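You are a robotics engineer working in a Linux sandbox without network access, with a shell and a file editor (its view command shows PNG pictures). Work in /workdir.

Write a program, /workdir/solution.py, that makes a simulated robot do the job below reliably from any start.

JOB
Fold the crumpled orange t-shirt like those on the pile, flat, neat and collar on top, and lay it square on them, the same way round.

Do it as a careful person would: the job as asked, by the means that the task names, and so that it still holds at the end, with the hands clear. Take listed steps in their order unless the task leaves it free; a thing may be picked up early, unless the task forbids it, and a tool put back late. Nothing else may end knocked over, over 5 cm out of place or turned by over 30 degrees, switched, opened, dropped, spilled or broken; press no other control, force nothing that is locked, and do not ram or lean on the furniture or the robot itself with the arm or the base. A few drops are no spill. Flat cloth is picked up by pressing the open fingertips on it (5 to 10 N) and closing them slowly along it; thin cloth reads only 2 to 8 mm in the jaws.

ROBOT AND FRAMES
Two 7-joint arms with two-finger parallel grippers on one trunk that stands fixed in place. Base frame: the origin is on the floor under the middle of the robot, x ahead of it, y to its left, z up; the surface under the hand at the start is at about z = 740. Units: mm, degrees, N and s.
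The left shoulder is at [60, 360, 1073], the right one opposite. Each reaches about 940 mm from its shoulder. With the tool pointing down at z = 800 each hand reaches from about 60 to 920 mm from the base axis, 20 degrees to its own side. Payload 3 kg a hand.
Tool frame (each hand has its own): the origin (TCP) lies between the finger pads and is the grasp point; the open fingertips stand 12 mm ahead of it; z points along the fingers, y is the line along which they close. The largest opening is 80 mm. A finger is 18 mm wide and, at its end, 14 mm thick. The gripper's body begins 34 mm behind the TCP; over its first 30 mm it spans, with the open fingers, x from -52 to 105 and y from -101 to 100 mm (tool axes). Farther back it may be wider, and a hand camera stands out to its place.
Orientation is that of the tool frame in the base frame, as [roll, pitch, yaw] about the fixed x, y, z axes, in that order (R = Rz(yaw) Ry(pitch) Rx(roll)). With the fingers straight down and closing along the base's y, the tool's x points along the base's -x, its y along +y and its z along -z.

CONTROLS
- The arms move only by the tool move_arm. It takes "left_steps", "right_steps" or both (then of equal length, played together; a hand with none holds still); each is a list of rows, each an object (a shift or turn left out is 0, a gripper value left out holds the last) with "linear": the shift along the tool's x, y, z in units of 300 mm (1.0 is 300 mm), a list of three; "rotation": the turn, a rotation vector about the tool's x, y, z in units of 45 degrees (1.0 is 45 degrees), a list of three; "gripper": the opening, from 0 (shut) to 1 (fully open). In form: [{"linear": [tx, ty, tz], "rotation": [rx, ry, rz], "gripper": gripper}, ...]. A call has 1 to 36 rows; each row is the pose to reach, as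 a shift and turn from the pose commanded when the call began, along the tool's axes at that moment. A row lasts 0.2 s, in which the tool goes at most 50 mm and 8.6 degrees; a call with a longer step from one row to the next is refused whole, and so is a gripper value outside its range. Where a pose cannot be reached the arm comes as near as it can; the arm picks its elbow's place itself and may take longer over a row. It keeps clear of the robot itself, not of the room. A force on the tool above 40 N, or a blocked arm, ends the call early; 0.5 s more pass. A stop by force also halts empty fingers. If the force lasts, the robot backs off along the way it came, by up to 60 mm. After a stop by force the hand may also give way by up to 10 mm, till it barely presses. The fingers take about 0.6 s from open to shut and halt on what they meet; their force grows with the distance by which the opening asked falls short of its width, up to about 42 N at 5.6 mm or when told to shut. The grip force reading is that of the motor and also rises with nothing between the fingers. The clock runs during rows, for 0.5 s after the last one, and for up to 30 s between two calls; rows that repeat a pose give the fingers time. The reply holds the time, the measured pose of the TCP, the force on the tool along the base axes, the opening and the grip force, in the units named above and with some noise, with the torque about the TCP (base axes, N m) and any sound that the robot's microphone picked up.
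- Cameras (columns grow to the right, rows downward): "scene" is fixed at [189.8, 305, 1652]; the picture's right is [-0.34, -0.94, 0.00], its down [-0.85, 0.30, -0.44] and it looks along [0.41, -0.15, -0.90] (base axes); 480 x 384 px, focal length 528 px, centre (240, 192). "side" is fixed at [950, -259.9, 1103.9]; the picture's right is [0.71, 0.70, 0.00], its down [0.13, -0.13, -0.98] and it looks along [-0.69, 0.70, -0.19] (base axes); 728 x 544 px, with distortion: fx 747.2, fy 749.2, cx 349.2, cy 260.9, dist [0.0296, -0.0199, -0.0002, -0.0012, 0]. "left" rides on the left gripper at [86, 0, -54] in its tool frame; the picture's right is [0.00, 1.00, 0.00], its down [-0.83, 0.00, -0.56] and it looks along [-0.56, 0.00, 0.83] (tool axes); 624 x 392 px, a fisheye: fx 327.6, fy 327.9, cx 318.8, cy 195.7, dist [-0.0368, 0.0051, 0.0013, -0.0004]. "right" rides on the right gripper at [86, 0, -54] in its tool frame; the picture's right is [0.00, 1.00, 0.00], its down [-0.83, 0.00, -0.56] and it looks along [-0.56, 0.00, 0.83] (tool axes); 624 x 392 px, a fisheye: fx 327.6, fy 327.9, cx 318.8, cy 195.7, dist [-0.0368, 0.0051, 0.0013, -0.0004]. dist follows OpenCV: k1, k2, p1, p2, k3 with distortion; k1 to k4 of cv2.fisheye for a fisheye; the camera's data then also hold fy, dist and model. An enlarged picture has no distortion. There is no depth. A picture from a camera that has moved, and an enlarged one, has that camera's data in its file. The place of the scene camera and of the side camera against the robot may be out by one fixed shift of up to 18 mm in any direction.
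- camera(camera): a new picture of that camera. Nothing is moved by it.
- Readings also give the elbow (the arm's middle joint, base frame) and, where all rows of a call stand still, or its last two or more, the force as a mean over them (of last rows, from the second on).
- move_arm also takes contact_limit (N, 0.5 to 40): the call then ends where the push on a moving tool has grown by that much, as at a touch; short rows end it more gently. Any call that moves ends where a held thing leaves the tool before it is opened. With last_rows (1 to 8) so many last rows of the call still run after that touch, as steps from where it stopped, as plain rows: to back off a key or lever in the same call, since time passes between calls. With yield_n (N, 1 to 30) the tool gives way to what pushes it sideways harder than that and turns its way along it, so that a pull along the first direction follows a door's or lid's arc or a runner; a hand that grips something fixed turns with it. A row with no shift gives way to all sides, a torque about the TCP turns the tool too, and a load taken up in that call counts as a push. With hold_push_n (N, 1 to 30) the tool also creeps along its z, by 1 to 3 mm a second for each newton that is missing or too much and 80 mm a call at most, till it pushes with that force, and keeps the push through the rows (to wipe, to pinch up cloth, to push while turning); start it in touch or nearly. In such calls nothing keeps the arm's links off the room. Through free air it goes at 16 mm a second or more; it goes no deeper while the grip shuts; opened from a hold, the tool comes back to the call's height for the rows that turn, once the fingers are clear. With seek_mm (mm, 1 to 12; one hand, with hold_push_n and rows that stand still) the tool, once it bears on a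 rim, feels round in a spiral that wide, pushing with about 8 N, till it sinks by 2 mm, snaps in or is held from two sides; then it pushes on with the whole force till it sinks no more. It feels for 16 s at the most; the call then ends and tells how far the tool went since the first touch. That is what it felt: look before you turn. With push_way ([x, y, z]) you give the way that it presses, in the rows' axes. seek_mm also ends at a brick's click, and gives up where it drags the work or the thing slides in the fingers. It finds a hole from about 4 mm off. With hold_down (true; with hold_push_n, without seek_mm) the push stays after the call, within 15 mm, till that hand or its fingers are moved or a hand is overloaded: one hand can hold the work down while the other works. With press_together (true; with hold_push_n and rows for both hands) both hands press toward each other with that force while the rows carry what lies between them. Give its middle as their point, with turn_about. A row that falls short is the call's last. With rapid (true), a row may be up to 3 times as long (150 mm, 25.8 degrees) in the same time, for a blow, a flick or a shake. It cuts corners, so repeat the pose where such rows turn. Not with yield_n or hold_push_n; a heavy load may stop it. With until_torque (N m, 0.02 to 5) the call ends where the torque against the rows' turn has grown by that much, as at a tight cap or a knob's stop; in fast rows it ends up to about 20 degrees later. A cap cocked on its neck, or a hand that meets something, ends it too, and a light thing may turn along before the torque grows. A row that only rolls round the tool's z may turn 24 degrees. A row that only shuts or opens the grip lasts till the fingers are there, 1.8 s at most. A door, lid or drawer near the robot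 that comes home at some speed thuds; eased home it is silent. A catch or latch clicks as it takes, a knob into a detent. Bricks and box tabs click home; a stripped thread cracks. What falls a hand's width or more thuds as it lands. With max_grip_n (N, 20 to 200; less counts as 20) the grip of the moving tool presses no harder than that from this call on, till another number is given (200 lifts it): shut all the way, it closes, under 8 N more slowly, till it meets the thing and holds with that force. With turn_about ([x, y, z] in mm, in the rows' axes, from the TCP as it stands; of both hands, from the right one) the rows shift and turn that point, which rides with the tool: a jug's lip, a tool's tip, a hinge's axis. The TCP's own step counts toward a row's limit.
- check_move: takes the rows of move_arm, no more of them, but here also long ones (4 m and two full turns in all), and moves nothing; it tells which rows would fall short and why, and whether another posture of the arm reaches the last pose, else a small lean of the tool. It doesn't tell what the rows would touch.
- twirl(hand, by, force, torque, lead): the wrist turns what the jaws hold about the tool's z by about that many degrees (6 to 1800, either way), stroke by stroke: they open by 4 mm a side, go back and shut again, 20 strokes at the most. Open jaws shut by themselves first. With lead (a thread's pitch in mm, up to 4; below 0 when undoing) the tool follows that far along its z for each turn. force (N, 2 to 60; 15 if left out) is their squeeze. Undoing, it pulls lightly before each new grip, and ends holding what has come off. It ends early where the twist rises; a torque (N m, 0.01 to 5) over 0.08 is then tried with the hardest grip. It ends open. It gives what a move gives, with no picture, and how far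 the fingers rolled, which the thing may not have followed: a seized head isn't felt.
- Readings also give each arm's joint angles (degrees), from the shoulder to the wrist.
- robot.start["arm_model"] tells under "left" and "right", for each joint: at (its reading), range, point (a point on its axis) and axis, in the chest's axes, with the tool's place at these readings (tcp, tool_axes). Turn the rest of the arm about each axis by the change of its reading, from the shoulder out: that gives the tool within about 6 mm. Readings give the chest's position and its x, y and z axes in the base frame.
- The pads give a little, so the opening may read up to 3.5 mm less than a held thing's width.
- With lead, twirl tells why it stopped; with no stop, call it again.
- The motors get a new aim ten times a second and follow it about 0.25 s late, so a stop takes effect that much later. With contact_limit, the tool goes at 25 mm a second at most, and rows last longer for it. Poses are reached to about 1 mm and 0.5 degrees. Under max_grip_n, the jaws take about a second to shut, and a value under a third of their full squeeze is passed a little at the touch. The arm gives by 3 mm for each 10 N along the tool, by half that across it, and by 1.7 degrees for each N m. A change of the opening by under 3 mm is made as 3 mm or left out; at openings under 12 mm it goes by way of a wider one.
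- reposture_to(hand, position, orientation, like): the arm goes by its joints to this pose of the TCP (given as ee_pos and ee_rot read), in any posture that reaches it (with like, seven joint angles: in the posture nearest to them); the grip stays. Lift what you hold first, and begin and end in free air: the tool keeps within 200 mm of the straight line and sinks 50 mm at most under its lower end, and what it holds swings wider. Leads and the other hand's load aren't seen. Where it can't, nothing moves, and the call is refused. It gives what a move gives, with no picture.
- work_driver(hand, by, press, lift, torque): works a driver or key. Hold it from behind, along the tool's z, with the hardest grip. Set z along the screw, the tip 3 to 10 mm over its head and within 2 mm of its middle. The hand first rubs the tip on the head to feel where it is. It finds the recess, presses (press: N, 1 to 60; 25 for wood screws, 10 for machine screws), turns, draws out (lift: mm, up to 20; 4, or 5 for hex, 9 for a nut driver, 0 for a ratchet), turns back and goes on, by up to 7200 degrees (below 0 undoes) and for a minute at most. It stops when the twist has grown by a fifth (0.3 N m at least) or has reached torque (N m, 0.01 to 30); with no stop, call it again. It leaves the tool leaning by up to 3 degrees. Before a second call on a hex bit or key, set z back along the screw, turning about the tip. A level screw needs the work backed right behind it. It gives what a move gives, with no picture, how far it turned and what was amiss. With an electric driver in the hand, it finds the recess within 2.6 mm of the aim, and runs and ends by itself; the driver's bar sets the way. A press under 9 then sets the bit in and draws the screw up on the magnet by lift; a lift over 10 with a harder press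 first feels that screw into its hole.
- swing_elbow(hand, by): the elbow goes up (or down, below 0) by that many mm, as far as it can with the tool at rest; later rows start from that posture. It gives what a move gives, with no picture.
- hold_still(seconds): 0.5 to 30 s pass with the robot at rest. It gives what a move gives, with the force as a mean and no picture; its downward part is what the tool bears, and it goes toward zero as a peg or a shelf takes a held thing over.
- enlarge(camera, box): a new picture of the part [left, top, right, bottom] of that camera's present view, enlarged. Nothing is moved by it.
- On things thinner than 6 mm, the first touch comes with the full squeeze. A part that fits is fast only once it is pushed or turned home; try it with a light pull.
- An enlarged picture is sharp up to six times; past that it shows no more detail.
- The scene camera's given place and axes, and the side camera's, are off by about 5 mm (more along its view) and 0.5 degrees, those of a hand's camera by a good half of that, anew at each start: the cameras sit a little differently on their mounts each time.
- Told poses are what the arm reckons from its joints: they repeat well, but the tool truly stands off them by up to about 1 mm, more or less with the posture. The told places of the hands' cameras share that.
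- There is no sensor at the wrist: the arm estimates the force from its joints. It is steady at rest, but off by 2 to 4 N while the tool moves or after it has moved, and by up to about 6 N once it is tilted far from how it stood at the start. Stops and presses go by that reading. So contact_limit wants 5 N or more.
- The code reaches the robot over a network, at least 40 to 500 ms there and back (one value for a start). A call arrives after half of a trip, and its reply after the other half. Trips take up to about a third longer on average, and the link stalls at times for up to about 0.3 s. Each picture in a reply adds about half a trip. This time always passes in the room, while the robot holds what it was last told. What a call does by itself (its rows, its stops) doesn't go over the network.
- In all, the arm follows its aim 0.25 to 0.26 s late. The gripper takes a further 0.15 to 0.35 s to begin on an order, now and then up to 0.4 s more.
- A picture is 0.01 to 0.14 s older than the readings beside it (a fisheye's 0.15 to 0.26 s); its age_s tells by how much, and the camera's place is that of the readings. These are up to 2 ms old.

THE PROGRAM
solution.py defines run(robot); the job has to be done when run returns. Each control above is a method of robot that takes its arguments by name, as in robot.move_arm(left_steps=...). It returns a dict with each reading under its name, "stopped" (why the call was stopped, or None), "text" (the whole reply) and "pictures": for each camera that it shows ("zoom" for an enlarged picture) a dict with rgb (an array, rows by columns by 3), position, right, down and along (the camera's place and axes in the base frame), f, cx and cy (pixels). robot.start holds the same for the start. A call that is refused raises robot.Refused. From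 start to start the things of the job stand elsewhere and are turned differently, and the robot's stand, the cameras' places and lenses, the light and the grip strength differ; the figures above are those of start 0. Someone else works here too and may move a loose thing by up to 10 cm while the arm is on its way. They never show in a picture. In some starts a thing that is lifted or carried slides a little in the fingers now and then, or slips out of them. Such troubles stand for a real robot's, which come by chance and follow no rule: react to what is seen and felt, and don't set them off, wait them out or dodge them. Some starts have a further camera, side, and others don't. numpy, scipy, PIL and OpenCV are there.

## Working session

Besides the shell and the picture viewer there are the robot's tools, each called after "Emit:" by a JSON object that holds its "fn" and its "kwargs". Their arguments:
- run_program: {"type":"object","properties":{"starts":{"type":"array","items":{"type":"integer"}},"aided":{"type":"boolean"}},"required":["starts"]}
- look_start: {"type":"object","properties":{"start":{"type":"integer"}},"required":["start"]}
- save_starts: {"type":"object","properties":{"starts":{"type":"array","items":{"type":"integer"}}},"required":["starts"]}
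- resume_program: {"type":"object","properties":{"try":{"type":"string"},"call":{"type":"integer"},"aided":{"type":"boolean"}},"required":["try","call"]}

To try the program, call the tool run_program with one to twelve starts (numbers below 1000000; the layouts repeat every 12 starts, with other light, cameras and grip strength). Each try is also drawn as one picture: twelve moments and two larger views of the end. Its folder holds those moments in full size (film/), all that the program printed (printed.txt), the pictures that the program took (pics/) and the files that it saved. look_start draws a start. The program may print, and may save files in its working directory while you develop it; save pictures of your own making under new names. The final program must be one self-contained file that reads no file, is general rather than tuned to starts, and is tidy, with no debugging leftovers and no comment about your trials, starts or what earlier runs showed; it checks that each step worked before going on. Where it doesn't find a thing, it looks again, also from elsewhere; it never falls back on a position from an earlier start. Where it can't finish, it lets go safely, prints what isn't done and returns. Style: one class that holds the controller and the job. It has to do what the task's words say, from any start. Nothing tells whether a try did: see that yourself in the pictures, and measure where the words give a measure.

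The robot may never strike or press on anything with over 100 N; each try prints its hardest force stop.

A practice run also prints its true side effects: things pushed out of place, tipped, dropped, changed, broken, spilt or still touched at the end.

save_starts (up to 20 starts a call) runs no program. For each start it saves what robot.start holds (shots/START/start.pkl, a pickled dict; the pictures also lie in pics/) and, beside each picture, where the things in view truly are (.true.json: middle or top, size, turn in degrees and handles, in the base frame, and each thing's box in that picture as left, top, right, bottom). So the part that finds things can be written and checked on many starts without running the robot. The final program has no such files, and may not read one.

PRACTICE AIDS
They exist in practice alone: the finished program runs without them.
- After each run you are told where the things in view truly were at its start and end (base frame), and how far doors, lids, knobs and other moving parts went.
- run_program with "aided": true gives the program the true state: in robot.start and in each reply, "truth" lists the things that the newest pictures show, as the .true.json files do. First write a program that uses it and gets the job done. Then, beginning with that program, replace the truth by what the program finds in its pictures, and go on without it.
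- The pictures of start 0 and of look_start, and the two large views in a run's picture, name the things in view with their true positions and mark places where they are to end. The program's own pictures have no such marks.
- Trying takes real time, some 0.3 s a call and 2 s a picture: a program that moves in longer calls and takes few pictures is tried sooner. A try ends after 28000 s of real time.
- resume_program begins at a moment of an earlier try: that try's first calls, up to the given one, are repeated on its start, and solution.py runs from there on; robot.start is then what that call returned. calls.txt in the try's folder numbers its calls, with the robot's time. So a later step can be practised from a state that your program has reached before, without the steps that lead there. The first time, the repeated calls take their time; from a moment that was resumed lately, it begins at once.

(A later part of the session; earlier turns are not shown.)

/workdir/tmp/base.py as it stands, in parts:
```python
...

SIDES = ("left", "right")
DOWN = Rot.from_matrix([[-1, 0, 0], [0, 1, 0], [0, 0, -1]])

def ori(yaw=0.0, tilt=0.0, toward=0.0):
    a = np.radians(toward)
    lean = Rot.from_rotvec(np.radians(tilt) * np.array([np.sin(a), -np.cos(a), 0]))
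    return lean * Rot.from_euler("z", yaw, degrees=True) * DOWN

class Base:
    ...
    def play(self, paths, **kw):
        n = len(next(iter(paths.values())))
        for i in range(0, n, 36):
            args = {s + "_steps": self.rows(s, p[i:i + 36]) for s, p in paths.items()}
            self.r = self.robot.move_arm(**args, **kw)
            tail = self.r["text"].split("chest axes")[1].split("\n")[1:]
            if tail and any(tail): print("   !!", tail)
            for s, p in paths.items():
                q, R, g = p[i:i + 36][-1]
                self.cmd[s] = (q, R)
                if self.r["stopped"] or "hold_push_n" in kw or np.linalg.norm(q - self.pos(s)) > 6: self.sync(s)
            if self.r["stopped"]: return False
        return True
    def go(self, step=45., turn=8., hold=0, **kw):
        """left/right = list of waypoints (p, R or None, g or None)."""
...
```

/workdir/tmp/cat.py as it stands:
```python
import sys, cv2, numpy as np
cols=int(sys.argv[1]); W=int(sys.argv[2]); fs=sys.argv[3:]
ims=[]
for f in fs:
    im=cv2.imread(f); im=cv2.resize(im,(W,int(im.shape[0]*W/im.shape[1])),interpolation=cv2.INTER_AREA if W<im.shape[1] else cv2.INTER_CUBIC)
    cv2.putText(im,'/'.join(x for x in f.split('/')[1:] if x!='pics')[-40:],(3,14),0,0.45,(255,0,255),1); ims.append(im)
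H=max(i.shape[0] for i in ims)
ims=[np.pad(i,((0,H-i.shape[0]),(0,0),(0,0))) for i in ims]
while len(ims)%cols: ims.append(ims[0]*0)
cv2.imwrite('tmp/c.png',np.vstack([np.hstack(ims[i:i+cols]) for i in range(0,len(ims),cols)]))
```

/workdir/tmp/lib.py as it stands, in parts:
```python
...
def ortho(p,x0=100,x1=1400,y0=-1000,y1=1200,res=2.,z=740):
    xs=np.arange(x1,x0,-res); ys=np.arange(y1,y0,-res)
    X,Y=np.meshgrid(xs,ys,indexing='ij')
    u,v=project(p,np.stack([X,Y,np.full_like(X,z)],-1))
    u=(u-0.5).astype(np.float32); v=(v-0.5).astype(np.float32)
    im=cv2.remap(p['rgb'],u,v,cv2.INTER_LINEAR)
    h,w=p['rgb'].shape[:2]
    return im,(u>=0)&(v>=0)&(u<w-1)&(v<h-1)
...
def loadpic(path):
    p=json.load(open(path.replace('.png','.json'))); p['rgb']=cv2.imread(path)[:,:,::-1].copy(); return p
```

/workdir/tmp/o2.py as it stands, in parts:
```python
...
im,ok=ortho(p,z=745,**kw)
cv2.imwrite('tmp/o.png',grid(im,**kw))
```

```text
truly, at the start (base frame, mm): orange t-shirt middle [478.0, 388.0, 768.0], its own corners (two of the hem, then the upper outer ends) [[401.0, 171.0, 745.0], [300.0, 601.0, 742.0], [587.0, 422.0, 745.0], [563.0, 350.0, 741.0]], the middle of its top edge [539.0, 414.0, 779.0], 26% lying open; folded orange t-shirt middle [480.0, -94.0, 769.0], turned -89.0 degrees; folded orange t-shirt middle [486.0, -102.0, 749.0], turned -91.0 degrees
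truly, at the end (base frame, mm): orange t-shirt middle [520.0, 361.0, 756.0], its own corners (two of the hem, then the upper outer ends) [[300.0, 111.0, 881.0], [277.0, 549.0, 742.0], [645.0, 600.0, 741.0], [620.0, 104.0, 741.0]], the middle of its top edge [766.0, 376.0, 742.0], 68% lying open; folded orange t-shirt middle [480.0, -94.0, 769.0], turned -89.0 degrees; folded orange t-shirt middle [486.0, -102.0, 749.0], turned -91.0 degrees
38.0, 193.0, 752.0]]}
   !! ['stops so far: 1, the hardest at 40 N', 'stopped in row 4 (right hand): the force on the tool passed its limit at 40 N (the readings are from after the stop); the commanded pose is now the measured one']
[shut stopped] t=9.3 real=27 stop=stopped in row 4 (right hand): the force on the tool passed its limit at 40 N (the readings are from after the stop); the commanded pose is now the measured one l: [320.7, 580.2, 754.4] F[1.0, -0.9, 3.3] o40.0 g0.3 r: [386.2, 187.5, 752.4] F[-0.1, 0.8, -0.7] o39.8 g0.0
   !! ['stops so far: 1, the hardest at 40 N']
[shut] t=14.9 real=68 stop=None l: [320.6, 579.9, 754.4] F[1.1, -0.2, 3.9] o6.2 g21.8 r: [386.3, 187.6, 752.6] F[0.3, 1.3, -0.3] o3.4 g41.4
   !! ['stops so far: 1, the hardest at 40 N']
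[lift] t=20.4 real=140 stop=None l: [758.4, 584.0, 1437.9] F[-0.5, 2.0, 0.7] o6.0 g21.2 r: [756.8, 128.5, 1439.4] F[-2.0, 1.3, -1.3] o3.2 g40.8
     [[775.0, 123.0, 1429.0], [758.0, 605.0, 1437.0], [775.0, 616.0, 916.0], [809.0, 114.0, 924.0]] [789.0, 366.0, 813.0] 0.09 1462.0 {'centre': [774.0, 361.0, 1120.0], 'corners': [[806.0, 103.0, 933.0], [830.0, 614.0, 911.0], [748.0, 612.0, 926.0], [742.0, 115.0, 909.0]]}
   !! ['stops so far: 1, the hardest at 40 N']
[laid] t=25.5 real=191 stop=None l: [300.4, 584.4, 894.0] F[1.6, -1.3, 0.1] o5.2 g41.5 r: [299.6, 128.6, 894.4] F[0.9, 1.1, -0.1] o3.2 g41.1
     [[300.0, 111.0, 881.0], [297.0, 604.0, 888.0], [645.0, 600.0, 741.0], [620.0, 104.0, 741.0]] [766.0, 376.0, 742.0] 0.67 905.0 {'centre': [521.0, 368.0, 766.0], 'corners': [[747.0, 172.0, 744.0], [698.0, 629.0, 751.0], [297.0, 604.0, 888.0], [300.0, 111.0, 881.0]]}
   !! ['stops so far: 1, the hardest at 40 N']
   !! ['stops so far: 1, the hardest at 40 N']
[up] t=30.6 real=240 stop=None l: [431.5, 455.8, 1289.8] F[2.4, -1.0, 0.1] o80.0 g0.1 r: [299.8, 128.4, 894.3] F[0.1, 1.5, -0.4] o3.2 g41.2
     [[300.0, 111.0, 881.0], [277.0, 549.0, 742.0], [645.0, 600.0, 741.0], [620.0, 104.0, 741.0]] [766.0, 376.0, 742.0] 0.68 901.0 {'centre': [520.0, 361.0, 756.0], 'corners': [[747.0, 172.0, 743.0], [698.0, 629.0, 751.0], [277.0, 549.0, 742.0], [300.0, 111.0, 881.0]]}
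   truth {'name': 'orange t-shirt', 'centre': [520.0, 361.0, 756.0], 'corners': [[747.0, 172.0, 743.0], [698.0, 629.0, 751.0], [277.0, 549.0, 742.0], [300.0, 111.0, 881.0]], 'top_z': 901.0, 'own_corners': [[300.0, 111.0, 881.0], [277.0, 549.0, 742.0], [645.0, 600.0, 741.0], [620.0, 104.0, 741.0]], 'lies_open': 0.68, 'neck': [766.0, 376.0, 742.0]}

start 11: the program ran to its end; ended at 30 s after 15 calls; force stops 2, the hardest at 47 N; side effects: shirt is still touched; picture: runs/004_start11/film.png
truly, at the start (base frame, mm): orange t-shirt middle [540.0, -172.0, 768.0], its own corners (two of the hem, then the upper outer ends) [[439.0, -379.0, 745.0], [388.0, 61.0, 742.0], [653.0, -150.0, 745.0], [621.0, -219.0, 741.0]], the middle of its top edge [605.0, -153.0, 779.0], 26% lying open; folded orange t-shirt middle [530.0, -644.0, 769.0], turned -89.0 degrees; folded orange t-shirt middle [536.0, -652.0, 749.0], turned -91.0 degrees
truly, at the end (base frame, mm): orange t-shirt middle [598.0, 86.0, 743.0], its own corners (two of the hem, then the upper outer ends) [[300.0, -170.0, 758.0], [303.0, 295.0, 655.0], [757.0, 329.0, 741.0], [745.0, -158.0, 741.0]], the middle of its top edge [893.0, 95.0, 743.0], 84% lying open
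 stop); the commanded pose is now the measured one']
[shut stopped] t=9.3 real=25 stop=stopped in row 4 (right hand): the force on the tool passed its limit at 40 N (the readings are from after the stop); the commanded pose is now the measured one l: [406.3, 37.7, 754.2] F[-0.5, -0.7, 3.3] o39.8 g0.0 r: [424.3, -360.4, 752.4] F[2.3, -1.0, 0.1] o40.0 g0.0
   !! ['stops so far: 1, the hardest at 40 N']
[shut] t=11.5 real=41 stop=None l: [406.7, 37.6, 754.3] F[0.0, -1.0, 3.8] o6.5 g16.7 r: [424.3, -360.6, 752.4] F[1.5, -0.8, -0.8] o3.6 g28.9
   !! ['stops so far: 1, the hardest at 40 N']
[lift] t=17.6 real=113 stop=None l: [884.4, 308.4, 1438.9] F[1.6, -0.8, -0.4] o6.3 g16.0 r: [881.7, -147.8, 1441.5] F[-3.6, 0.0, -3.2] o3.6 g29.4
     [[897.0, -165.0, 1437.0], [889.0, 327.0, 1435.0], [908.0, 336.0, 926.0], [920.0, -172.0, 913.0]] [915.0, 103.0, 815.0] 0.1 1454.0 {'centre': [905.0, 89.0, 1120.0], 'corners': [[951.0, -161.0, 936.0], [950.0, 374.0, 925.0], [878.0, 323.0, 1440.0], [866.0, -159.0, 1049.0]]}
   !! ['stops so far: 1, the hardest at 40 N']
[laid] t=24.4 real=185 stop=None l: [299.9, 308.2, 767.2] F[-2.0, -0.7, 0.2] o5.1 g29.1 r: [300.1, -148.2, 766.1] F[0.2, 0.9, 0.5] o3.6 g28.8
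     [[299.0, -170.0, 758.0], [298.0, 328.0, 766.0], [757.0, 329.0, 741.0], [745.0, -158.0, 741.0]] [893.0, 95.0, 743.0] 0.84 777.0 {'centre': [598.0, 87.0, 746.0], 'corners': [[827.0, -155.0, 744.0], [799.0, 371.0, 741.0], [298.0, 328.0, 766.0], [299.0, -170.0, 758.0]]}
   !! ['stops so far: 2, the hardest at 47 N', 'stopped in row 1 (left hand): the force on the tool passed its limit at 47 N (the readings are from after the stop); the commanded pose is now the measured one']
   !! ['stops so far: 2, the hardest at 47 N']
[up] t=29.5 real=237 stop=None l: [434.5, 180.0, 1288.5] F[0.6, -0.2, -1.1] o52.5 g0.1 r: [300.7, -148.1, 766.3] F[1.0, -0.3, -0.7] o3.6 g29.5
     [[300.0, -170.0, 758.0], [303.0, 295.0, 655.0], [757.0, 329.0, 741.0], [745.0, -158.0, 741.0]] [893.0, 95.0, 743.0] 0.84 772.0 {'centre': [598.0, 86.0, 743.0], 'corners': [[827.0, -155.0, 744.0], [799.0, 371.0, 741.0], [312.0, 312.0, 734.0], [300.0, -170.0, 758.0]]}
   truth {'name': 'orange t-shirt', 'centre': [598.0, 86.0, 743.0], 'corners': [[827.0, -155.0, 744.0], [799.0, 371.0, 741.0], [312.0, 312.0, 733.0], [300.0, -170.0, 758.0]], 'top_z': 772.0, 'own_corners': [[300.0, -170.0, 758.0], [304.0, 295.0, 655.0], [757.0, 329.0, 741.0], [745.0, -158.0, 741.0]], 'lies_open': 0.84, 'neck': [893.0, 95.0, 743.0]}
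```

```bash
cd /workdir; for i in 0 1 2 3 4 5 6 7 8 9 10 11; do echo == $i; grep -E '^\[(shut|up|lift)|!!' runs/004_start$i/printed.txt | cut -c1-230; done; grep "rgb" runs/004_start0/printed.txt; ls runs/004_start0/pics/*.png
```

```text
== 0
   !! ['stops so far: 1, the hardest at 40 N', 'stopped in row 4 (right hand): the force on the tool passed its limit at 40 N (the readings are from after the stop); the commanded pose is now the measured one']
[shut stopped] t=12.8 real=33 stop=stopped in row 4 (right hand): the force on the tool passed its limit at 40 N (the readings are from after the stop); the commanded pose is now the measured one l: [317.0, 588.4, 752.5] F[0.5, -2
   !! ['stops so far: 1, the hardest at 40 N']
[shut] t=18.7 real=93 stop=None l: [316.8, 588.5, 752.9] F[0.8, -1.2, 4.5] o6.3 g19.8 r: [362.7, 193.4, 752.1] F[-0.4, -0.3, 0.5] o3.7 g42.0
   !! ['stops so far: 1, the hardest at 40 N']
[lift] t=24.4 real=162 stop=None l: [756.7, 582.4, 1438.8] F[0.1, -0.4, 0.6] o6.1 g19.4 r: [753.8, 128.0, 1442.4] F[-2.5, 1.0, -2.5] o3.6 g42.4
   !! ['stops so far: 1, the hardest at 40 N']
   !! ['stops so far: 1, the hardest at 40 N']
   !! ['stops so far: 1, the hardest at 40 N']
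[up] t=35.7 real=252 stop=None l: [430.5, 454.2, 1288.6] F[-0.2, -2.1, 1.4] o79.9 g0.0 r: [300.1, 128.1, 894.0] F[-1.7, 0.3, -0.4] o3.6 g41.9
== 1
   !! ['stops so far: 1, the hardest at 40 N', 'stopped in row 4 (right hand): the force on the tool passed its limit at 40 N (the readings are from after the stop); the commanded pose is now the measured one']
[shut stopped] t=11.1 real=35 stop=stopped in row 4 (right hand): the force on the tool passed its limit at 40 N (the readings are from after the stop); the commanded pose is now the measured one l: [376.2, 55.4, 754.7] F[-0.2, 1.
   !! ['stops so far: 2, the hardest at 40 N', 'stopped in row 1 (right hand): the force on the tool passed its limit at 40 N (the readings are from after the stop); the commanded pose is now the measured one']
[shut] t=12.1 real=47 stop=stopped in row 1 (right hand): the force on the tool passed its limit at 40 N (the readings are from after the stop); the commanded pose is now the measured one l: [376.4, 55.3, 754.9] F[1.1, 2.0, 1.9] o
   !! ['stops so far: 2, the hardest at 40 N']
[lift] t=19.1 real=128 stop=None l: [883.5, 308.5, 1438.7] F[1.3, 1.9, -1.6] o5.9 g20.4 r: [882.4, -147.4, 1439.9] F[3.3, 6.4, 3.8] o3.8 g17.4
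   !! ['stops so far: 2, the hardest at 40 N']
   !! ['stops so far: 3, the hardest at 51 N', 'stopped in row 1 (left hand): the force on the tool passed its limit at 51 N (the readings are from after the stop); the commanded pose is now the measured one']
   !! ['stops so far: 3, the hardest at 51 N']
[up] t=31.1 real=241 stop=None l: [435.8, 177.8, 1285.1] F[0.0, 1.6, -0.9] o37.8 g0.0 r: [299.7, -149.1, 766.2] F[-0.5, 0.1, 0.3] o3.8 g17.4
== 2
   !! ['stops so far: 1, the hardest at 40 N', 'stopped in row 4 (right hand): the force on the tool passed its limit at 40 N (the readings are from after the stop); the commanded pose is now the measured one']
[shut stopped] t=11.3 real=34 stop=stopped in row 4 (right hand): the force on the tool passed its limit at 40 N (the readings are from after the stop); the commanded pose is now the measured one l: [462.5, 263.3, 754.4] F[0.7, 1.
   !! ['stops so far: 1, the hardest at 40 N']
[shut] t=17.1 real=88 stop=None l: [462.8, 263.2, 754.4] F[3.2, 2.3, 4.4] o7.0 g16.8 r: [444.7, -134.4, 752.1] F[0.8, -0.4, -1.3] o3.3 g31.1
   !! ['stops so far: 1, the hardest at 40 N']
[lift] t=23.0 real=154 stop=None l: [882.8, 307.4, 1440.2] F[2.0, -0.2, 0.7] o6.7 g15.5 r: [882.8, -148.5, 1440.1] F[-0.9, 2.2, -2.0] o3.3 g30.8
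   !! ['stops so far: 1, the hardest at 40 N']
   !! ['stops so far: 2, the hardest at 51 N', 'stopped in row 1 (left hand): the force on the tool passed its limit at 51 N (the readings are from after the stop); the commanded pose is now the measured one']
   !! ['stops so far: 2, the hardest at 51 N']
[up] t=36.0 real=262 stop=None l: [432.9, 180.6, 1290.0] F[1.9, 3.5, -0.2] o38.5 g0.0 r: [300.0, -147.8, 766.1] F[0.4, -0.1, -1.4] o3.3 g31.2
== 3
   !! ['stops so far: 1, the hardest at 40 N', 'stopped in row 4 (right hand): the force on the tool passed its limit at 40 N (the readings are from after the stop); the commanded pose is now the measured one']
[shut stopped] t=9.6 real=28 stop=stopped in row 4 (right hand): the force on the tool passed its limit at 40 N (the readings are from after the stop); the commanded pose is now the measured one l: [511.9, 304.9, 754.5] F[-0.4, -0
   !! ['stops so far: 1, the hardest at 40 N']
[shut] t=12.0 real=45 stop=None l: [511.9, 304.9, 754.4] F[-0.3, -0.2, 2.3] o5.8 g32.7 r: [576.7, -87.5, 752.7] F[0.0, 1.8, 0.8] o3.6 g34.0
   !! ['stops so far: 1, the hardest at 40 N']
[lift] t=17.6 real=113 stop=None l: [877.0, 334.7, 1438.9] F[3.3, -2.2, -0.1] o5.5 g32.4 r: [873.8, -120.6, 1441.3] F[-0.5, 0.7, -2.0] o3.4 g34.4
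   !! ['stops so far: 1, the hardest at 40 N']
   !! ['stops so far: 1, the hardest at 40 N']
   !! ['stops so far: 1, the hardest at 40 N']
[up] t=30.3 real=243 stop=None l: [430.5, 205.8, 1289.7] F[-1.5, 0.9, -1.4] o79.9 g0.1 r: [301.1, -121.5, 773.3] F[0.2, 2.8, -0.1] o3.4 g33.9
== 4
   !! ['stops so far: 1, the hardest at 40 N', 'stopped in row 3 (right hand): the force on the tool passed its limit at 40 N (the readings are from after the stop); the commanded pose is now the measured one']
[shut stopped] t=8.1 real=27 stop=stopped in row 3 (right hand): the force on the tool passed its limit at 40 N (the readings are from after the stop); the commanded pose is now the measured one l: [491.9, 272.6, 754.2] F[0.1, -0.
   !! ['stops so far: 1, the hardest at 40 N']
[shut] t=13.6 real=82 stop=None l: [491.7, 272.6, 754.2] F[0.0, 0.1, 3.5] o6.9 g13.8 r: [519.5, -124.9, 752.2] F[2.7, -0.6, -1.4] o3.6 g26.0
   !! ['stops so far: 1, the hardest at 40 N']
[lift] t=19.1 real=147 stop=None l: [884.7, 305.9, 1438.6] F[2.8, 1.1, 1.4] o6.5 g13.5 r: [882.2, -146.9, 1439.8] F[2.9, -2.4, -2.3] o3.6 g25.8
   !! ['stops so far: 1, the hardest at 40 N']
   !! ['stops so far: 1, the hardest at 40 N']
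   !! ['stops so far: 1, the hardest at 40 N']
[up] t=31.2 real=255 stop=None l: [430.7, 179.2, 1289.1] F[-0.6, -1.5, -0.5] o79.6 g0.0 r: [299.8, -147.8, 766.3] F[2.8, -2.4, -0.6] o3.6 g25.5
== 5
   !! ['stops so far: 1, the hardest at 40 N', 'stopped in row 5 (right hand): the force on the tool passed its limit at 40 N (the readings are from after the stop); the commanded pose is now the measured one']
[shut stopped] t=10.6 real=40 stop=stopped in row 5 (right hand): the force on the tool passed its limit at 40 N (the readings are from after the stop); the commanded pose is now the measured one l: [557.1, 165.9, 755.0] F[2.3, 0.
   !! ['stops so far: 1, the hardest at 40 N']
[shut] t=12.4 real=61 stop=None l: [557.4, 165.7, 755.0] F[-0.2, 0.7, 3.0] o5.1 g43.0 r: [546.1, -232.6, 752.1] F[-0.3, 1.4, -0.1] o3.3 g36.5
   !! ['stops so far: 1, the hardest at 40 N']
[lift] t=18.1 real=132 stop=None l: [884.1, 306.8, 1438.6] F[1.0, 2.9, -6.7] o4.8 g43.4 r: [881.7, -148.6, 1439.8] F[-1.4, 2.0, -0.2] o3.3 g36.8
   !! ['stops so far: 1, the hardest at 40 N']
   !! ['stops so far: 1, the hardest at 40 N']
   !! ['stops so far: 1, the hardest at 40 N']
[up] t=30.2 real=240 stop=None l: [430.7, 179.8, 1289.5] F[-1.3, -0.9, -0.2] o80.1 g0.0 r: [299.6, -148.6, 766.0] F[0.7, 0.7, 1.0] o3.3 g36.6
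== 6
   !! ['stops so far: 1, the hardest at 40 N', 'stopped in row 5 (right hand): the force on the tool passed its limit at 40 N (the readings are from after the stop); the commanded pose is now the measured one']
[shut stopped] t=10.6 real=34 stop=stopped in row 5 (right hand): the force on the tool passed its limit at 40 N (the readings are from after the stop); the commanded pose is now the measured one l: [525.2, 136.7, 754.4] F[-0.1, -
   !! ['stops so far: 1, the hardest at 40 N']
[shut] t=16.2 real=81 stop=None l: [526.1, 137.0, 754.2] F[-1.6, -2.2, 3.2] o6.5 g21.6 r: [518.0, -259.9, 752.7] F[0.5, -1.9, -0.9] o3.6 g34.4
   !! ['stops so far: 1, the hardest at 40 N']
[lift] t=22.3 real=157 stop=None l: [885.9, 308.3, 1438.4] F[-0.6, -2.3, 2.7] o6.0 g20.3 r: [880.7, -147.4, 1441.0] F[1.7, -2.2, -0.1] o3.4 g33.6
   !! ['stops so far: 1, the hardest at 40 N']
   !! ['stops so far: 1, the hardest at 40 N']
   !! ['stops so far: 1, the hardest at 40 N']
[up] t=34.1 real=275 stop=None l: [431.5, 180.9, 1290.3] F[-3.4, -1.0, 0.1] o80.1 g0.1 r: [300.2, -148.2, 765.9] F[2.1, -0.2, -1.4] o3.4 g33.2
== 7
   !! ['stops so far: 1, the hardest at 40 N', 'stopped in row 4 (right hand): the force on the tool passed its limit at 40 N (the readings are from after the stop); the commanded pose is now the measured one']
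[shut stopped] t=12.8 real=30 stop=stopped in row 4 (right hand): the force on the tool passed its limit at 40 N (the readings are from after the stop); the commanded pose is now the measured one l: [326.8, 195.1, 754.4] F[1.0, 0.
   !! ['stops so far: 1, the hardest at 40 N']
[shut] t=18.7 real=78 stop=None l: [326.8, 194.6, 754.5] F[0.9, 0.2, 2.0] o6.6 g15.6 r: [493.0, -167.0, 752.4] F[0.4, 1.2, -1.8] o4.2 g7.3
   !! ['stops so far: 1, the hardest at 40 N']
[lift] t=25.8 real=165 stop=None l: [884.9, 304.8, 1438.2] F[-1.4, 0.6, -1.0] o6.2 g14.2 r: [882.7, -149.3, 1440.1] F[0.1, 1.8, -1.5] o4.2 g6.9
   !! ['stops so far: 1, the hardest at 40 N']
   !! ['stops so far: 2, the hardest at 45 N', 'stopped in row 1 (left hand): the force on the tool passed its limit at 45 N (the readings are from after the stop); the commanded pose is now the measured one']
   !! ['stops so far: 2, the hardest at 45 N']
[up] t=39.1 real=295 stop=None l: [434.0, 177.6, 1288.5] F[0.9, -0.1, -0.5] o51.7 g0.0 r: [300.9, -148.6, 766.9] F[1.7, 1.7, -1.0] o4.0 g7.8
== 8
   !! ['stops so far: 1, the hardest at 40 N', 'stopped in row 4 (right hand): the force on the tool passed its limit at 40 N (the readings are from after the stop); the commanded pose is now the measured one']
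[shut stopped] t=11.4 real=27 stop=stopped in row 4 (right hand): the force on the tool passed its limit at 40 N (the readings are from after the stop); the commanded pose is now the measured one l: [520.6, 401.7, 753.6] F[-0.5, 1
   !! ['stops so far: 1, the hardest at 40 N']
[shut] t=13.9 real=44 stop=None l: [521.0, 401.6, 753.7] F[-0.2, 0.8, 0.7] o6.0 g32.0 r: [573.0, 7.0, 752.7] F[0.9, -1.3, 0.8] o3.9 g32.4
   !! ['stops so far: 1, the hardest at 40 N']
[lift] t=19.3 real=109 stop=None l: [843.3, 434.2, 1436.8] F[2.2, -3.1, -0.3] o5.7 g32.0 r: [839.5, -22.8, 1438.8] F[4.6, -1.0, 0.0] o3.6 g32.1
   !! ['stops so far: 1, the hardest at 40 N']
   !! ['stops so far: 1, the hardest at 40 N']
   !! ['stops so far: 1, the hardest at 40 N']
[up] t=31.2 real=222 stop=None l: [432.3, 305.1, 1289.4] F[-1.3, 2.7, -1.5] o80.1 g0.0 r: [299.7, -22.4, 809.3] F[1.5, -0.6, 0.1] o3.6 g32.0
== 9
   !! ['stops so far: 1, the hardest at 40 N', 'stopped in row 5 (right hand): the force on the tool passed its limit at 40 N (the readings are from after the stop); the commanded pose is now the measured one']
[shut stopped] t=12.6 real=45 stop=stopped in row 5 (right hand): the force on the tool passed its limit at 40 N (the readings are from after the stop); the commanded pose is now the measured one l: [339.7, 200.7, 754.5] F[-1.6, -
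   !! ['stops so far: 1, the hardest at 40 N']
[shut] t=14.6 real=66 stop=None l: [339.8, 200.8, 754.6] F[-1.8, -0.7, 1.4] o7.0 g14.5 r: [485.3, -170.8, 752.2] F[-0.8, 0.0, 0.9] o3.6 g20.7
   !! ['stops so far: 1, the hardest at 40 N']
[lift] t=20.9 real=139 stop=None l: [882.9, 308.1, 1439.7] F[-0.8, -2.2, -0.7] o6.5 g14.1 r: [883.5, -147.2, 1440.2] F[-1.0, 4.5, 0.7] o3.6 g20.7
   !! ['stops so far: 1, the hardest at 40 N']
   !! ['stops so far: 2, the hardest at 43 N', 'stopped in row 1 (left hand): the force on the tool passed its limit at 43 N (the readings are from after the stop); the commanded pose is now the measured one']
   !! ['stops so far: 2, the hardest at 43 N']
[up] t=32.8 real=246 stop=None l: [436.4, 179.2, 1284.6] F[-0.2, -1.0, -1.0] o46.3 g0.1 r: [299.9, -147.9, 767.3] F[-0.2, -0.4, 1.6] o3.6 g21.5
== 10
   !! ['stops so far: 1, the hardest at 40 N', 'stopped in row 4 (right hand): the force on the tool passed its limit at 40 N (the readings are from after the stop); the commanded pose is now the measured one']
[shut stopped] t=9.3 real=27 stop=stopped in row 4 (right hand): the force on the tool passed its limit at 40 N (the readings are from after the stop); the commanded pose is now the measured one l: [320.7, 580.2, 754.4] F[1.0, -0.
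   !! ['stops so far: 1, the hardest at 40 N']
[shut] t=14.9 real=68 stop=None l: [320.6, 579.9, 754.4] F[1.1, -0.2, 3.9] o6.2 g21.8 r: [386.3, 187.6, 752.6] F[0.3, 1.3, -0.3] o3.4 g41.4
   !! ['stops so far: 1, the hardest at 40 N']
[lift] t=20.4 real=140 stop=None l: [758.4, 584.0, 1437.9] F[-0.5, 2.0, 0.7] o6.0 g21.2 r: [756.8, 128.5, 1439.4] F[-2.0, 1.3, -1.3] o3.2 g40.8
   !! ['stops so far: 1, the hardest at 40 N']
   !! ['stops so far: 1, the hardest at 40 N']
   !! ['stops so far: 1, the hardest at 40 N']
[up] t=30.6 real=240 stop=None l: [431.5, 455.8, 1289.8] F[2.4, -1.0, 0.1] o80.0 g0.1 r: [299.8, 128.4, 894.3] F[0.1, 1.5, -0.4] o3.2 g41.2
== 11
   !! ['stops so far: 1, the hardest at 40 N', 'stopped in row 4 (right hand): the force on the tool passed its limit at 40 N (the readings are from after the stop); the commanded pose is now the measured one']
[shut stopped] t=9.3 real=25 stop=stopped in row 4 (right hand): the force on the tool passed its limit at 40 N (the readings are from after the stop); the commanded pose is now the measured one l: [406.3, 37.7, 754.2] F[-0.5, -0.
   !! ['stops so far: 1, the hardest at 40 N']
[shut] t=11.5 real=41 stop=None l: [406.7, 37.6, 754.3] F[0.0, -1.0, 3.8] o6.5 g16.7 r: [424.3, -360.6, 752.4] F[1.5, -0.8, -0.8] o3.6 g28.9
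   !! ['stops so far: 1, the hardest at 40 N']
[lift] t=17.6 real=113 stop=None l: [884.4, 308.4, 1438.9] F[1.6, -0.8, -0.4] o6.3 g16.0 r: [881.7, -147.8, 1441.5] F[-3.6, 0.0, -3.2] o3.6 g29.4
   !! ['stops so far: 1, the hardest at 40 N']
   !! ['stops so far: 2, the hardest at 47 N', 'stopped in row 1 (left hand): the force on the tool passed its limit at 47 N (the readings are from after the stop); the commanded pose is now the measured one']
   !! ['stops so far: 2, the hardest at 47 N']
[up] t=29.5 real=237 stop=None l: [434.5, 180.0, 1288.5] F[0.6, -0.2, -1.1] o52.5 g0.1 r: [300.7, -148.1, 766.3] F[1.0, -0.3, -0.7] o3.6 g29.5
{'position': array([ 360.6,  539.7, 1364.4]), 'right': array([-0.0036,  1.    , -0.0018]), 'down': array([0.9443, 0.004 , 0.329 ]), 'along': array([ 3.290e-01, -5.000e-04, -9.443e-01]), 'f': 361.3, 'cx': 353.9, 'cy': 412.1, 'age_s': 0.186, 'rgb': (624, 624, 3)}
runs/004_start0/pics/000_left.png
runs/004_start0/pics/000_right.png
runs/004_start0/pics/000_scene.png
runs/004_start0/pics/000_side.png
runs/004_start0/pics/002_left.png
runs/004_start0/pics/003_right.png
runs/004_start0/pics/004_zoom.png
runs/004_start0/pics/007_left.png
runs/004_start0/pics/008_right.png
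runs/004_start0/pics/021_left.png
```

```bash
cd /workdir
cat > tmp/o3.py <<'E'
import sys,glob; sys.path.insert(0,'tmp')
from lib import *
ims=[]
for i in range(12):
    f=sorted(glob.glob(f'runs/004_start{i}/pics/*_left.png'))[-1]
    p=loadpic(f); y=p['position'][1]-100
    im,ok=ortho(p,z=745,x0=200,x1=1000,y0=y-450,y1=y+450,res=2.)
    im=im[:400,:450,::-1].copy(); cv2.putText(im,str(i),(5,25),0,0.9,(0,0,255),2); ims.append(im)
cv2.imwrite('tmp/o.png',np.vstack([np.hstack(ims[r*4:r*4+4]) for r in range(3)]))
E
python3 tmp/o3.py; python3 tmp/cat.py 3 520 runs/004_start2/pics/00{2_left,3_right,4_zoom,7_left,8_right}.png
```

```text
(no output)
```

View /workdir/tmp/o.png

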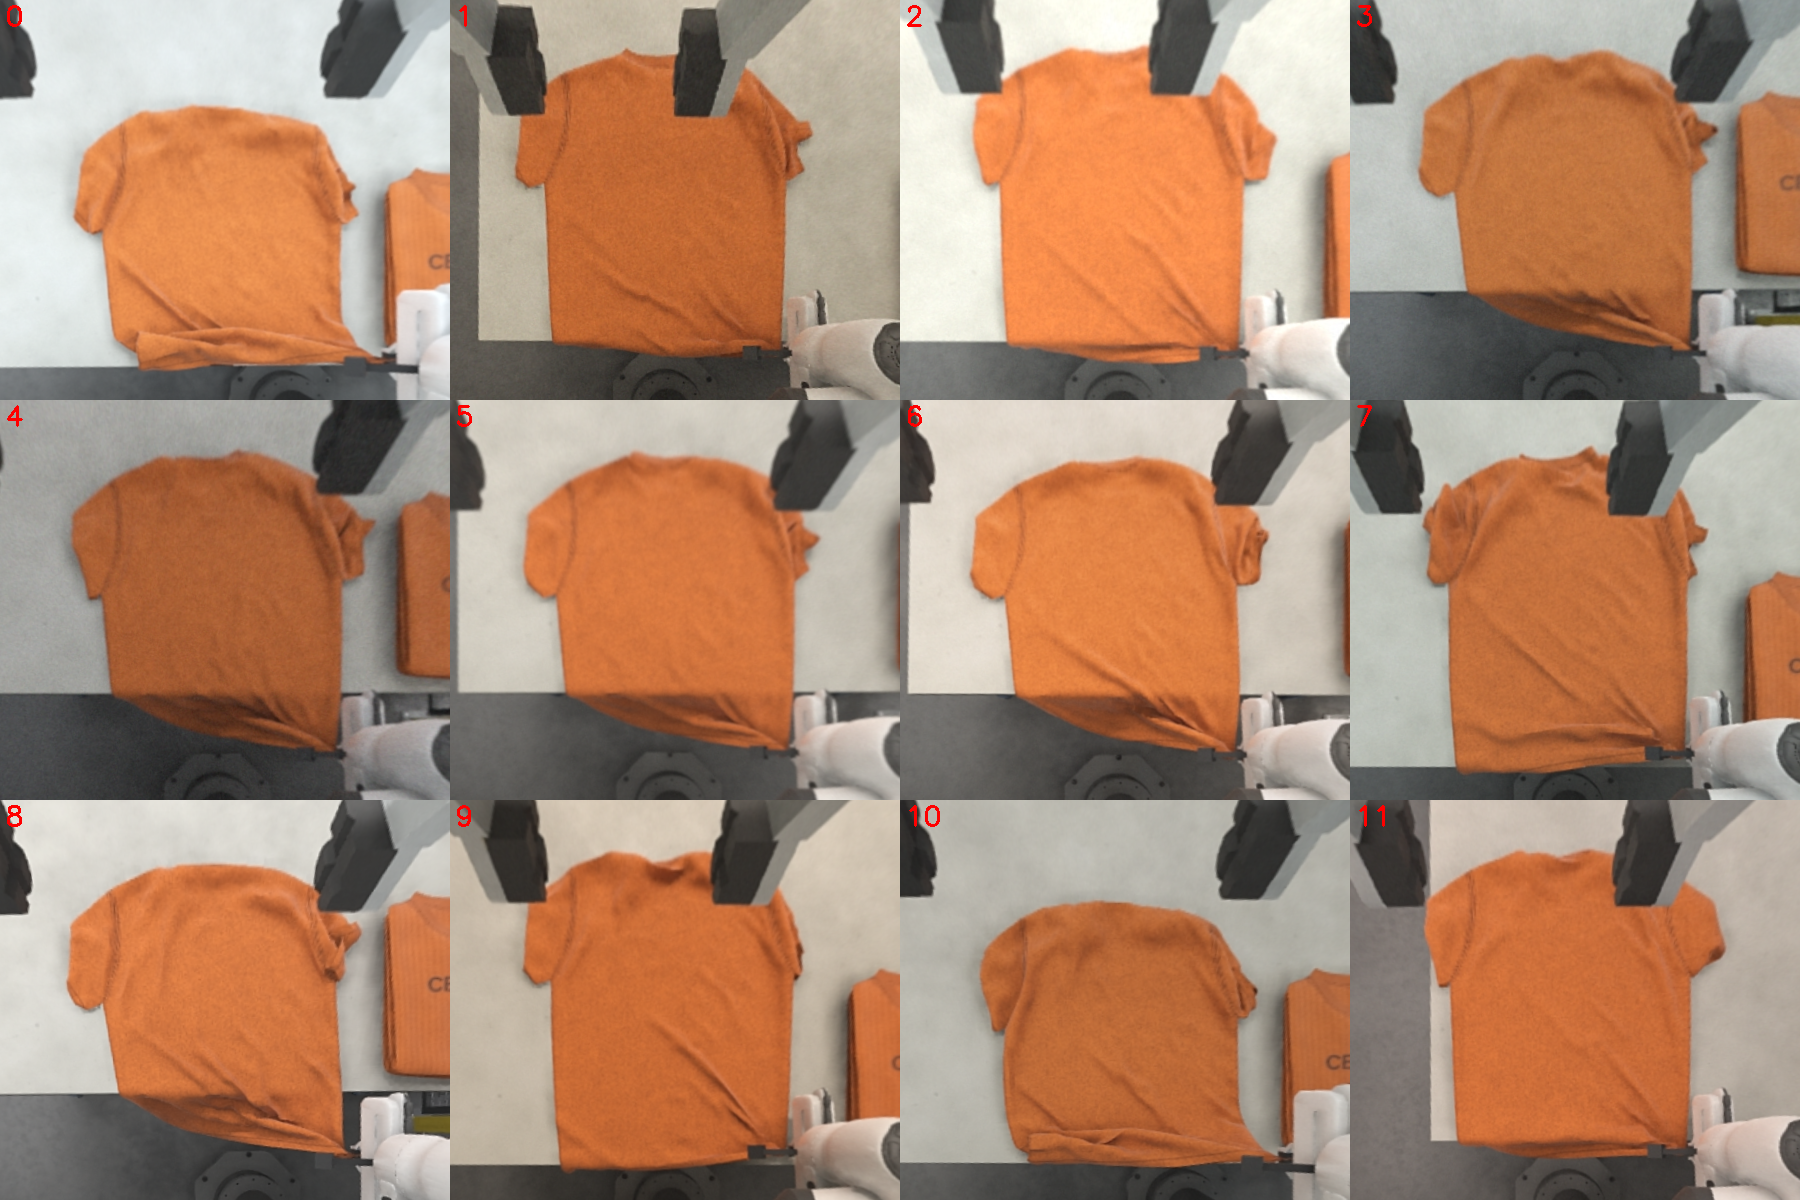

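View /workdir/tmp/c.png

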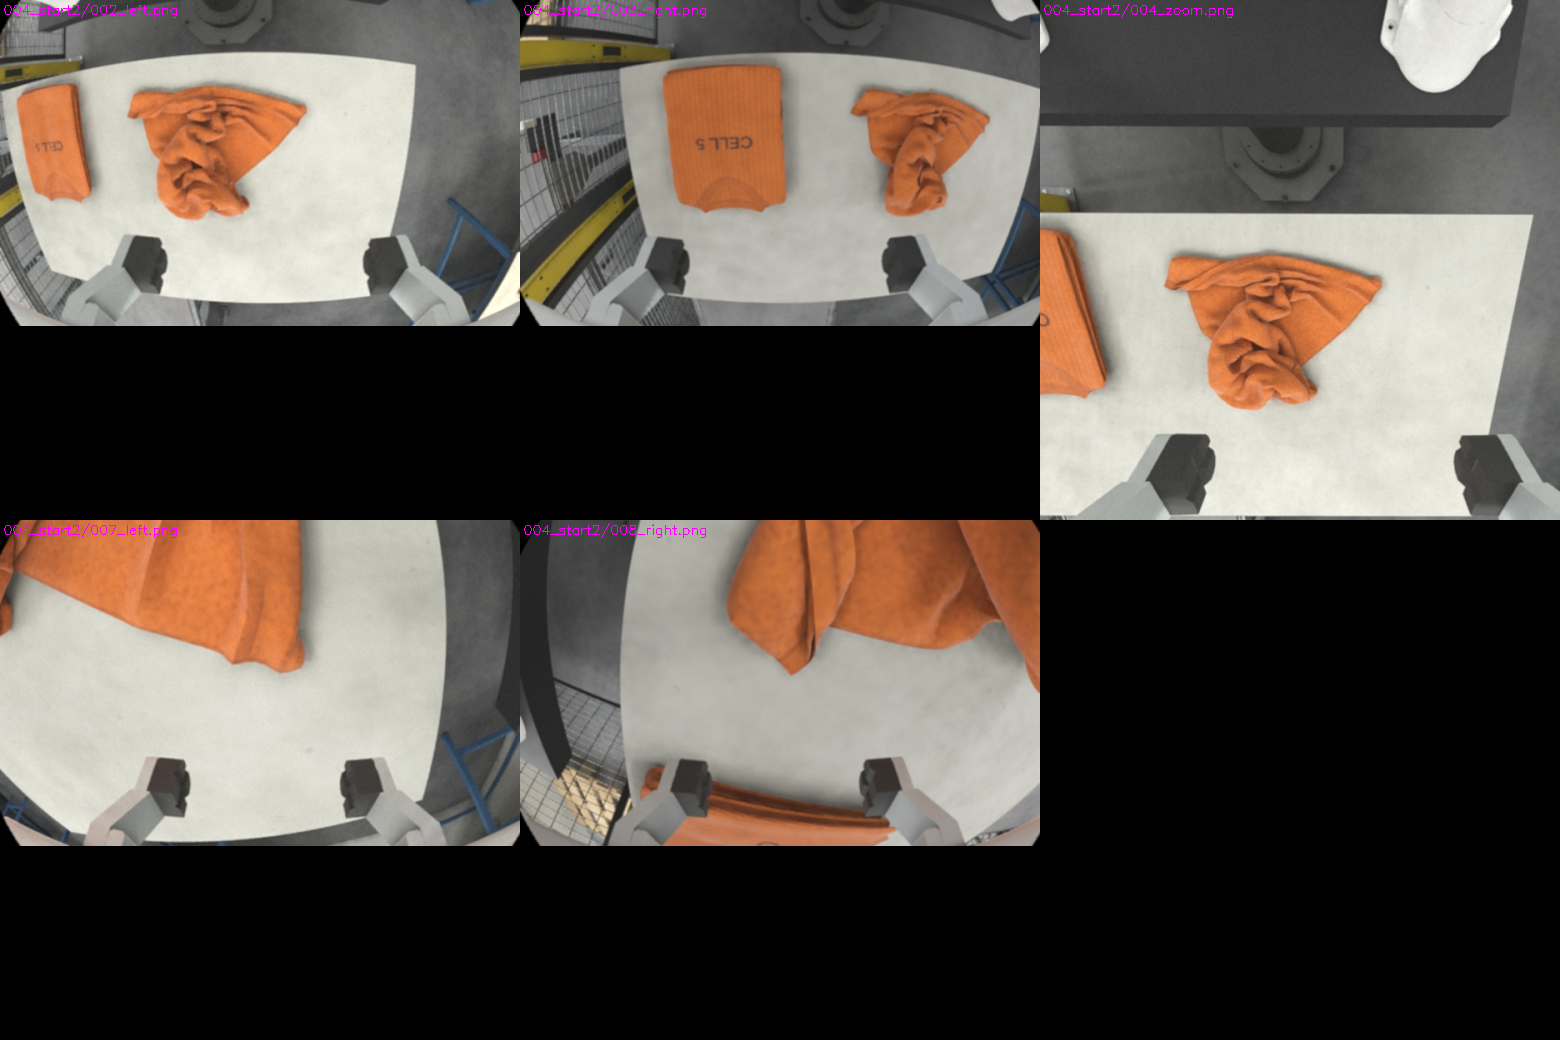

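```bash
cd /workdir; cat > tmp/cal.py <<'E'
import sys,glob; sys.path.insert(0,'tmp')
from lib import *
PILE={0:(480,-94),1:(530,-544),2:(530,-444),3:(630,-344),4:(630,-394),5:(630,-494),6:(630,-494),7:(480,-394),8:(630,-244),9:(480,-394),10:(480,-94),11:(530,-644)}
for i in range(12):
    px,py=PILE[i]; out=[]
    for f in ('002_left','003_right'):
        p=loadpic(f'runs/004_start{i}/pics/{f}.png')
        kw=dict(x0=px-300,x1=px+300,y0=py-400,y1=py+1100,res=1.)
        im,ok=ortho(p,z=740,**kw); g=im.astype(float).mean(2)
        prof=g[480:540,300:800].mean(1); d=-np.diff(prof); k=d.argmax(); w=d[max(k-4,0):k+5].clip(0); e=480+(w*np.arange(max(k-4,0),k+5)).sum()/w.sum()+.5
        prof=g[250:450,50:130].mean(0); d=np.diff(prof); k=d.argmax(); w=d[max(k-4,0):k+5].clip(0); e2=50+(w*np.arange(max(k-4,0),max(k-4,0)+len(w))).sum()/max(w.sum(),1e-6)+.5
        out.append((round(300-e,1),round(1100-e2,1)))
    im,ok=ortho(p,z=775,**kw); f=im.astype(float); m=((f[...,0]-f[...,1])/(f.sum(2)+20)>0.11).astype(np.uint8)
    n,l=cv2.connectedComponents(m); m=l==l[300,1100]
    r=np.nonzero(m[:,1020:1180].mean(1)>.5)[0]; c=np.nonzero(m[200:420].mean(0)>.5)[0]; r2=np.nonzero(m.any(1))[0]
    print(i,out,'pile x',300-r[-1],300-r[0],300-r2[0],'y',1100-c[-1],1100-c[0])
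E
python3 tmp/cal.py
python3 - <<'E'
s=open('/workdir/tmp/base.py').read()
s=s.replace('SIDES = ("left", "right")','''SIDES = ("left", "right")
_print = print
def print(*a, **k):
    with open("log.txt", "a") as f: _print(*a, file=f)
''')
s=s.replace('if tail and any(tail)','tail = [t for t in tail if t and "so far" not in t]\n            if tail')
open('/workdir/tmp/base.py','w').write(s)
E
cat > tmp/e4.py <<'E'

def run(robot):
    b = Base(robot)
    print(list(b.r.keys()))
    def lg(t):
        r = b.r; print(t, r["time"], round(time.time() - b.t0), r["left_ee_pos"], r["left_contact_force"], r.get("left_mean force"), r["left_opening"], r["left_gripper_force"], r["stopped"])
    for P in ([520, 470], [560, 290]):
        b.go(left=[([*P, 800], ori(0), 50), ([*P, 760],)]); lg("above")
        for z in (757, 755, 753.5, 752, 751):
            b.go(left=([*P, z],)); lg(z)
            if b.r["left_contact_force"][2] > 6: break
        for g in (35, 20, 0):
            b.go(left=(None, None, g)); lg(g)
        b.go(left=([*P, 800],)); lg("up")
        robot.camera(camera="left"); robot.camera(camera="side")
        b.go(left=[([*P, 765],), (None, None, 50), ([*P, 800],)]); lg("rel")
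    b.go(left=([520, 470, 760],)); lg("above")
    b.go(left=([520, 470, 748],), step=1.5, contact_limit=5); lg("touch")
    b.go(left=(None, None, 0)); lg("shut")
E
cat tmp/base.py tmp/e4.py > solution.py
```

```text
0 [(np.float64(-212.6), np.float64(1013.5)), (np.float64(-208.3), np.float64(1013.3))] pile x -180 162 175 y -137 133
1 [(np.float64(-212.2), np.float64(1016.0)), (np.float64(-212.4), np.float64(974.5))] pile x -188 154 166 y -136 135
2 [(np.float64(-214.2), np.float64(1016.5)), (np.float64(-214.6), np.float64(1014.6))] pile x -186 158 170 y -138 134
3 [(np.float64(-212.0), np.float64(1006.7)), (np.float64(-211.1), np.float64(1012.5))] pile x -191 153 167 y -138 133
4 [(np.float64(-222.4), np.float64(1021.7)), (np.float64(-211.2), np.float64(1010.6))] pile x -188 156 168 y -138 132
5 [(np.float64(-215.2), np.float64(1010.3)), (np.float64(-209.4), np.float64(1006.4))] pile x -187 157 170 y -141 130
6 [(np.float64(-216.6), np.float64(1010.6)), (np.float64(-206.5), np.float64(1020.4))] pile x -185 160 171 y -134 135
7 [(np.float64(-214.2), np.float64(1017.2)), (np.float64(-210.3), np.float64(973.5))] pile x -182 158 171 y -135 133
8 [(np.float64(-213.9), np.float64(1013.5)), (np.float64(-213.1), np.float64(1024.5))] pile x -189 156 169 y -134 138
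9 [(np.float64(-210.7), np.float64(1013.3)), (np.float64(-209.9), np.float64(1001.4))] pile x -183 155 168 y -139 128
10 [(np.float64(-207.4), np.float64(1014.0)), (np.float64(-208.2), np.float64(1014.3))] pile x -183 161 173 y -137 135
11 [(np.float64(-214.0), np.float64(1014.6)), (np.float64(-210.3), np.float64(1024.4))] pile x -186 159 171 y -135 136
```

Emit:
{"fn": "resume_program", "kwargs": {"try": "runs/004_start2", "call": 15, "aided": true}}

```text
start 2: the program ran to its end; ended at 75 s after 28 calls; force stops 3, the hardest at 51 N; side effects: shirt is still touched; picture: runs/005_start2/film.png
truly, at the start (base frame, mm): orange t-shirt middle [577.0, 43.0, 768.0], its own corners (two of the hem, then the upper outer ends) [[457.0, -154.0, 745.0], [447.0, 289.0, 742.0], [691.0, 54.0, 745.0], [653.0, -12.0, 741.0]], the middle of its top edge [643.0, 56.0, 779.0], 27% lying open; folded orange t-shirt middle [530.0, -444.0, 769.0], turned -89.0 degrees; folded orange t-shirt middle [536.0, -452.0, 749.0], turned -91.0 degrees
truly, at the end (base frame, mm): orange t-shirt middle [590.0, 96.0, 743.0], its own corners (two of the hem, then the upper outer ends) [[300.0, -167.0, 765.0], [309.0, 292.0, 648.0], [736.0, 340.0, 741.0], [720.0, -156.0, 741.0]], the middle of its top edge [891.0, 112.0, 742.0], 81% lying open; folded orange t-shirt middle [530.0, -444.0, 769.0], turned -89.0 degrees; folded orange t-shirt middle [536.0, -452.0, 749.0], turned -91.0 degrees
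```

```bash
cd /workdir; ls runs/005*; cat runs/005*/log.txt | cut -c1-250
```

```text
calls.txt
film
film.png
log.txt
pics
printed.txt
solution.py
['stopped', 'text', 'time', 'left_ee_pos', 'left_ee_rot', 'left_contact_force', 'left_moment', 'left_opening', 'left_gripper_force', 'left_joint angles', 'left_elbow', 'right_ee_pos', 'right_ee_rot', 'right_contact_force', 'right_moment', 'right_open
above 40.2 16 [519.6, 469.7, 759.9] [0.3, 1.7, 2.0] None 50.3 0.1 None
757 41.2 20 [519.4, 469.7, 756.7] [1.0, -0.1, 1.3] None 50.3 0.2 None
755 42.3 24 [519.4, 469.6, 754.9] [2.1, 0.1, 0.3] None 50.3 0.0 None
753.5 43.3 28 [519.5, 469.7, 753.4] [1.6, 1.0, 0.4] None 50.3 0.1 None
752 44.3 32 [519.5, 469.7, 752.3] [0.0, 1.4, 2.1] None 50.3 0.0 None
751 45.3 36 [519.5, 469.7, 752.2] [-0.6, 1.7, 3.4] None 50.3 0.1 None
35 46.7 42 [519.7, 469.6, 752.2] [-1.2, 0.4, 5.7] [-1.17, 0.77, 5.31] 35.5 0.1 None
   !! ['stopped in row 1 (left hand): the force on the tool passed its limit at 40 N (the readings are from after the stop); the commanded pose is now the measured one']
20 47.9 47 [520.5, 469.7, 752.3] [-0.3, 0.4, 1.4] [-1.74, 0.41, 6.2] 20.4 0.0 stopped in row 1 (left hand): the force on the tool passed its limit at 40 N (the readings are from after the stop); the commanded pose is now the measured one
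0 49.2 52 [520.5, 469.7, 752.3] [-0.1, 0.5, 0.7] [-0.1, 0.52, 0.71] 0.0 21.5 None
up 50.4 58 [518.7, 469.8, 799.5] [1.1, 1.1, 1.1] None 0.0 21.9 None
rel 53.5 74 [519.6, 469.5, 799.6] [1.3, 0.3, 0.3] None 50.3 0.1 None
above 55.7 84 [559.0, 289.6, 760.1] [1.5, 1.2, 0.9] None 50.3 0.0 None
757 56.7 88 [560.0, 289.6, 756.8] [0.4, 1.6, 1.1] None 50.3 0.0 None
755 57.7 92 [559.8, 289.5, 755.5] [2.1, 0.9, 1.9] None 50.3 0.1 None
753.5 58.7 96 [559.9, 289.5, 755.0] [0.7, 1.1, 5.2] None 50.3 0.1 None
752 59.7 101 [560.1, 289.4, 754.8] [-0.6, 1.2, 7.4] None 50.3 0.2 None
35 61.2 107 [559.9, 289.1, 754.8] [0.9, 1.5, 6.9] [0.64, 1.15, 6.94] 32.9 1.1 None
20 62.6 113 [560.2, 289.2, 754.8] [0.1, 0.0, 7.8] [0.04, 0.08, 7.86] 20.4 2.0 None
0 64.6 121 [560.0, 288.9, 754.8] [2.0, 1.0, 8.4] [0.9, 0.72, 7.71] 4.8 31.5 None
up 66.0 127 [559.0, 290.0, 800.7] [1.0, 1.0, -2.0] None 4.4 31.2 None
rel 69.1 143 [559.8, 289.9, 799.9] [1.4, 2.5, 0.7] None 50.3 0.0 None
above 70.9 151 [519.9, 470.1, 760.0] [0.0, 1.4, 0.5] None 50.3 0.0 None
   !! ["stopped in row 7 (left hand): the force on the tool changed by as much as was asked; the commanded pose now lies on the row's line, as far along as the tool got"]
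touch 73.2 160 [519.6, 469.8, 752.2] [1.2, 1.4, 1.0] None 50.3 0.0 stopped in row 7 (left hand): the force on the tool changed by as much as was asked; the commanded pose now lies on the row's line, as far along as the tool got
shut 74.9 167 [519.6, 469.9, 752.3] [1.1, 1.0, 0.6] [1.16, 1.12, 0.68] 0.0 23.8 None
```

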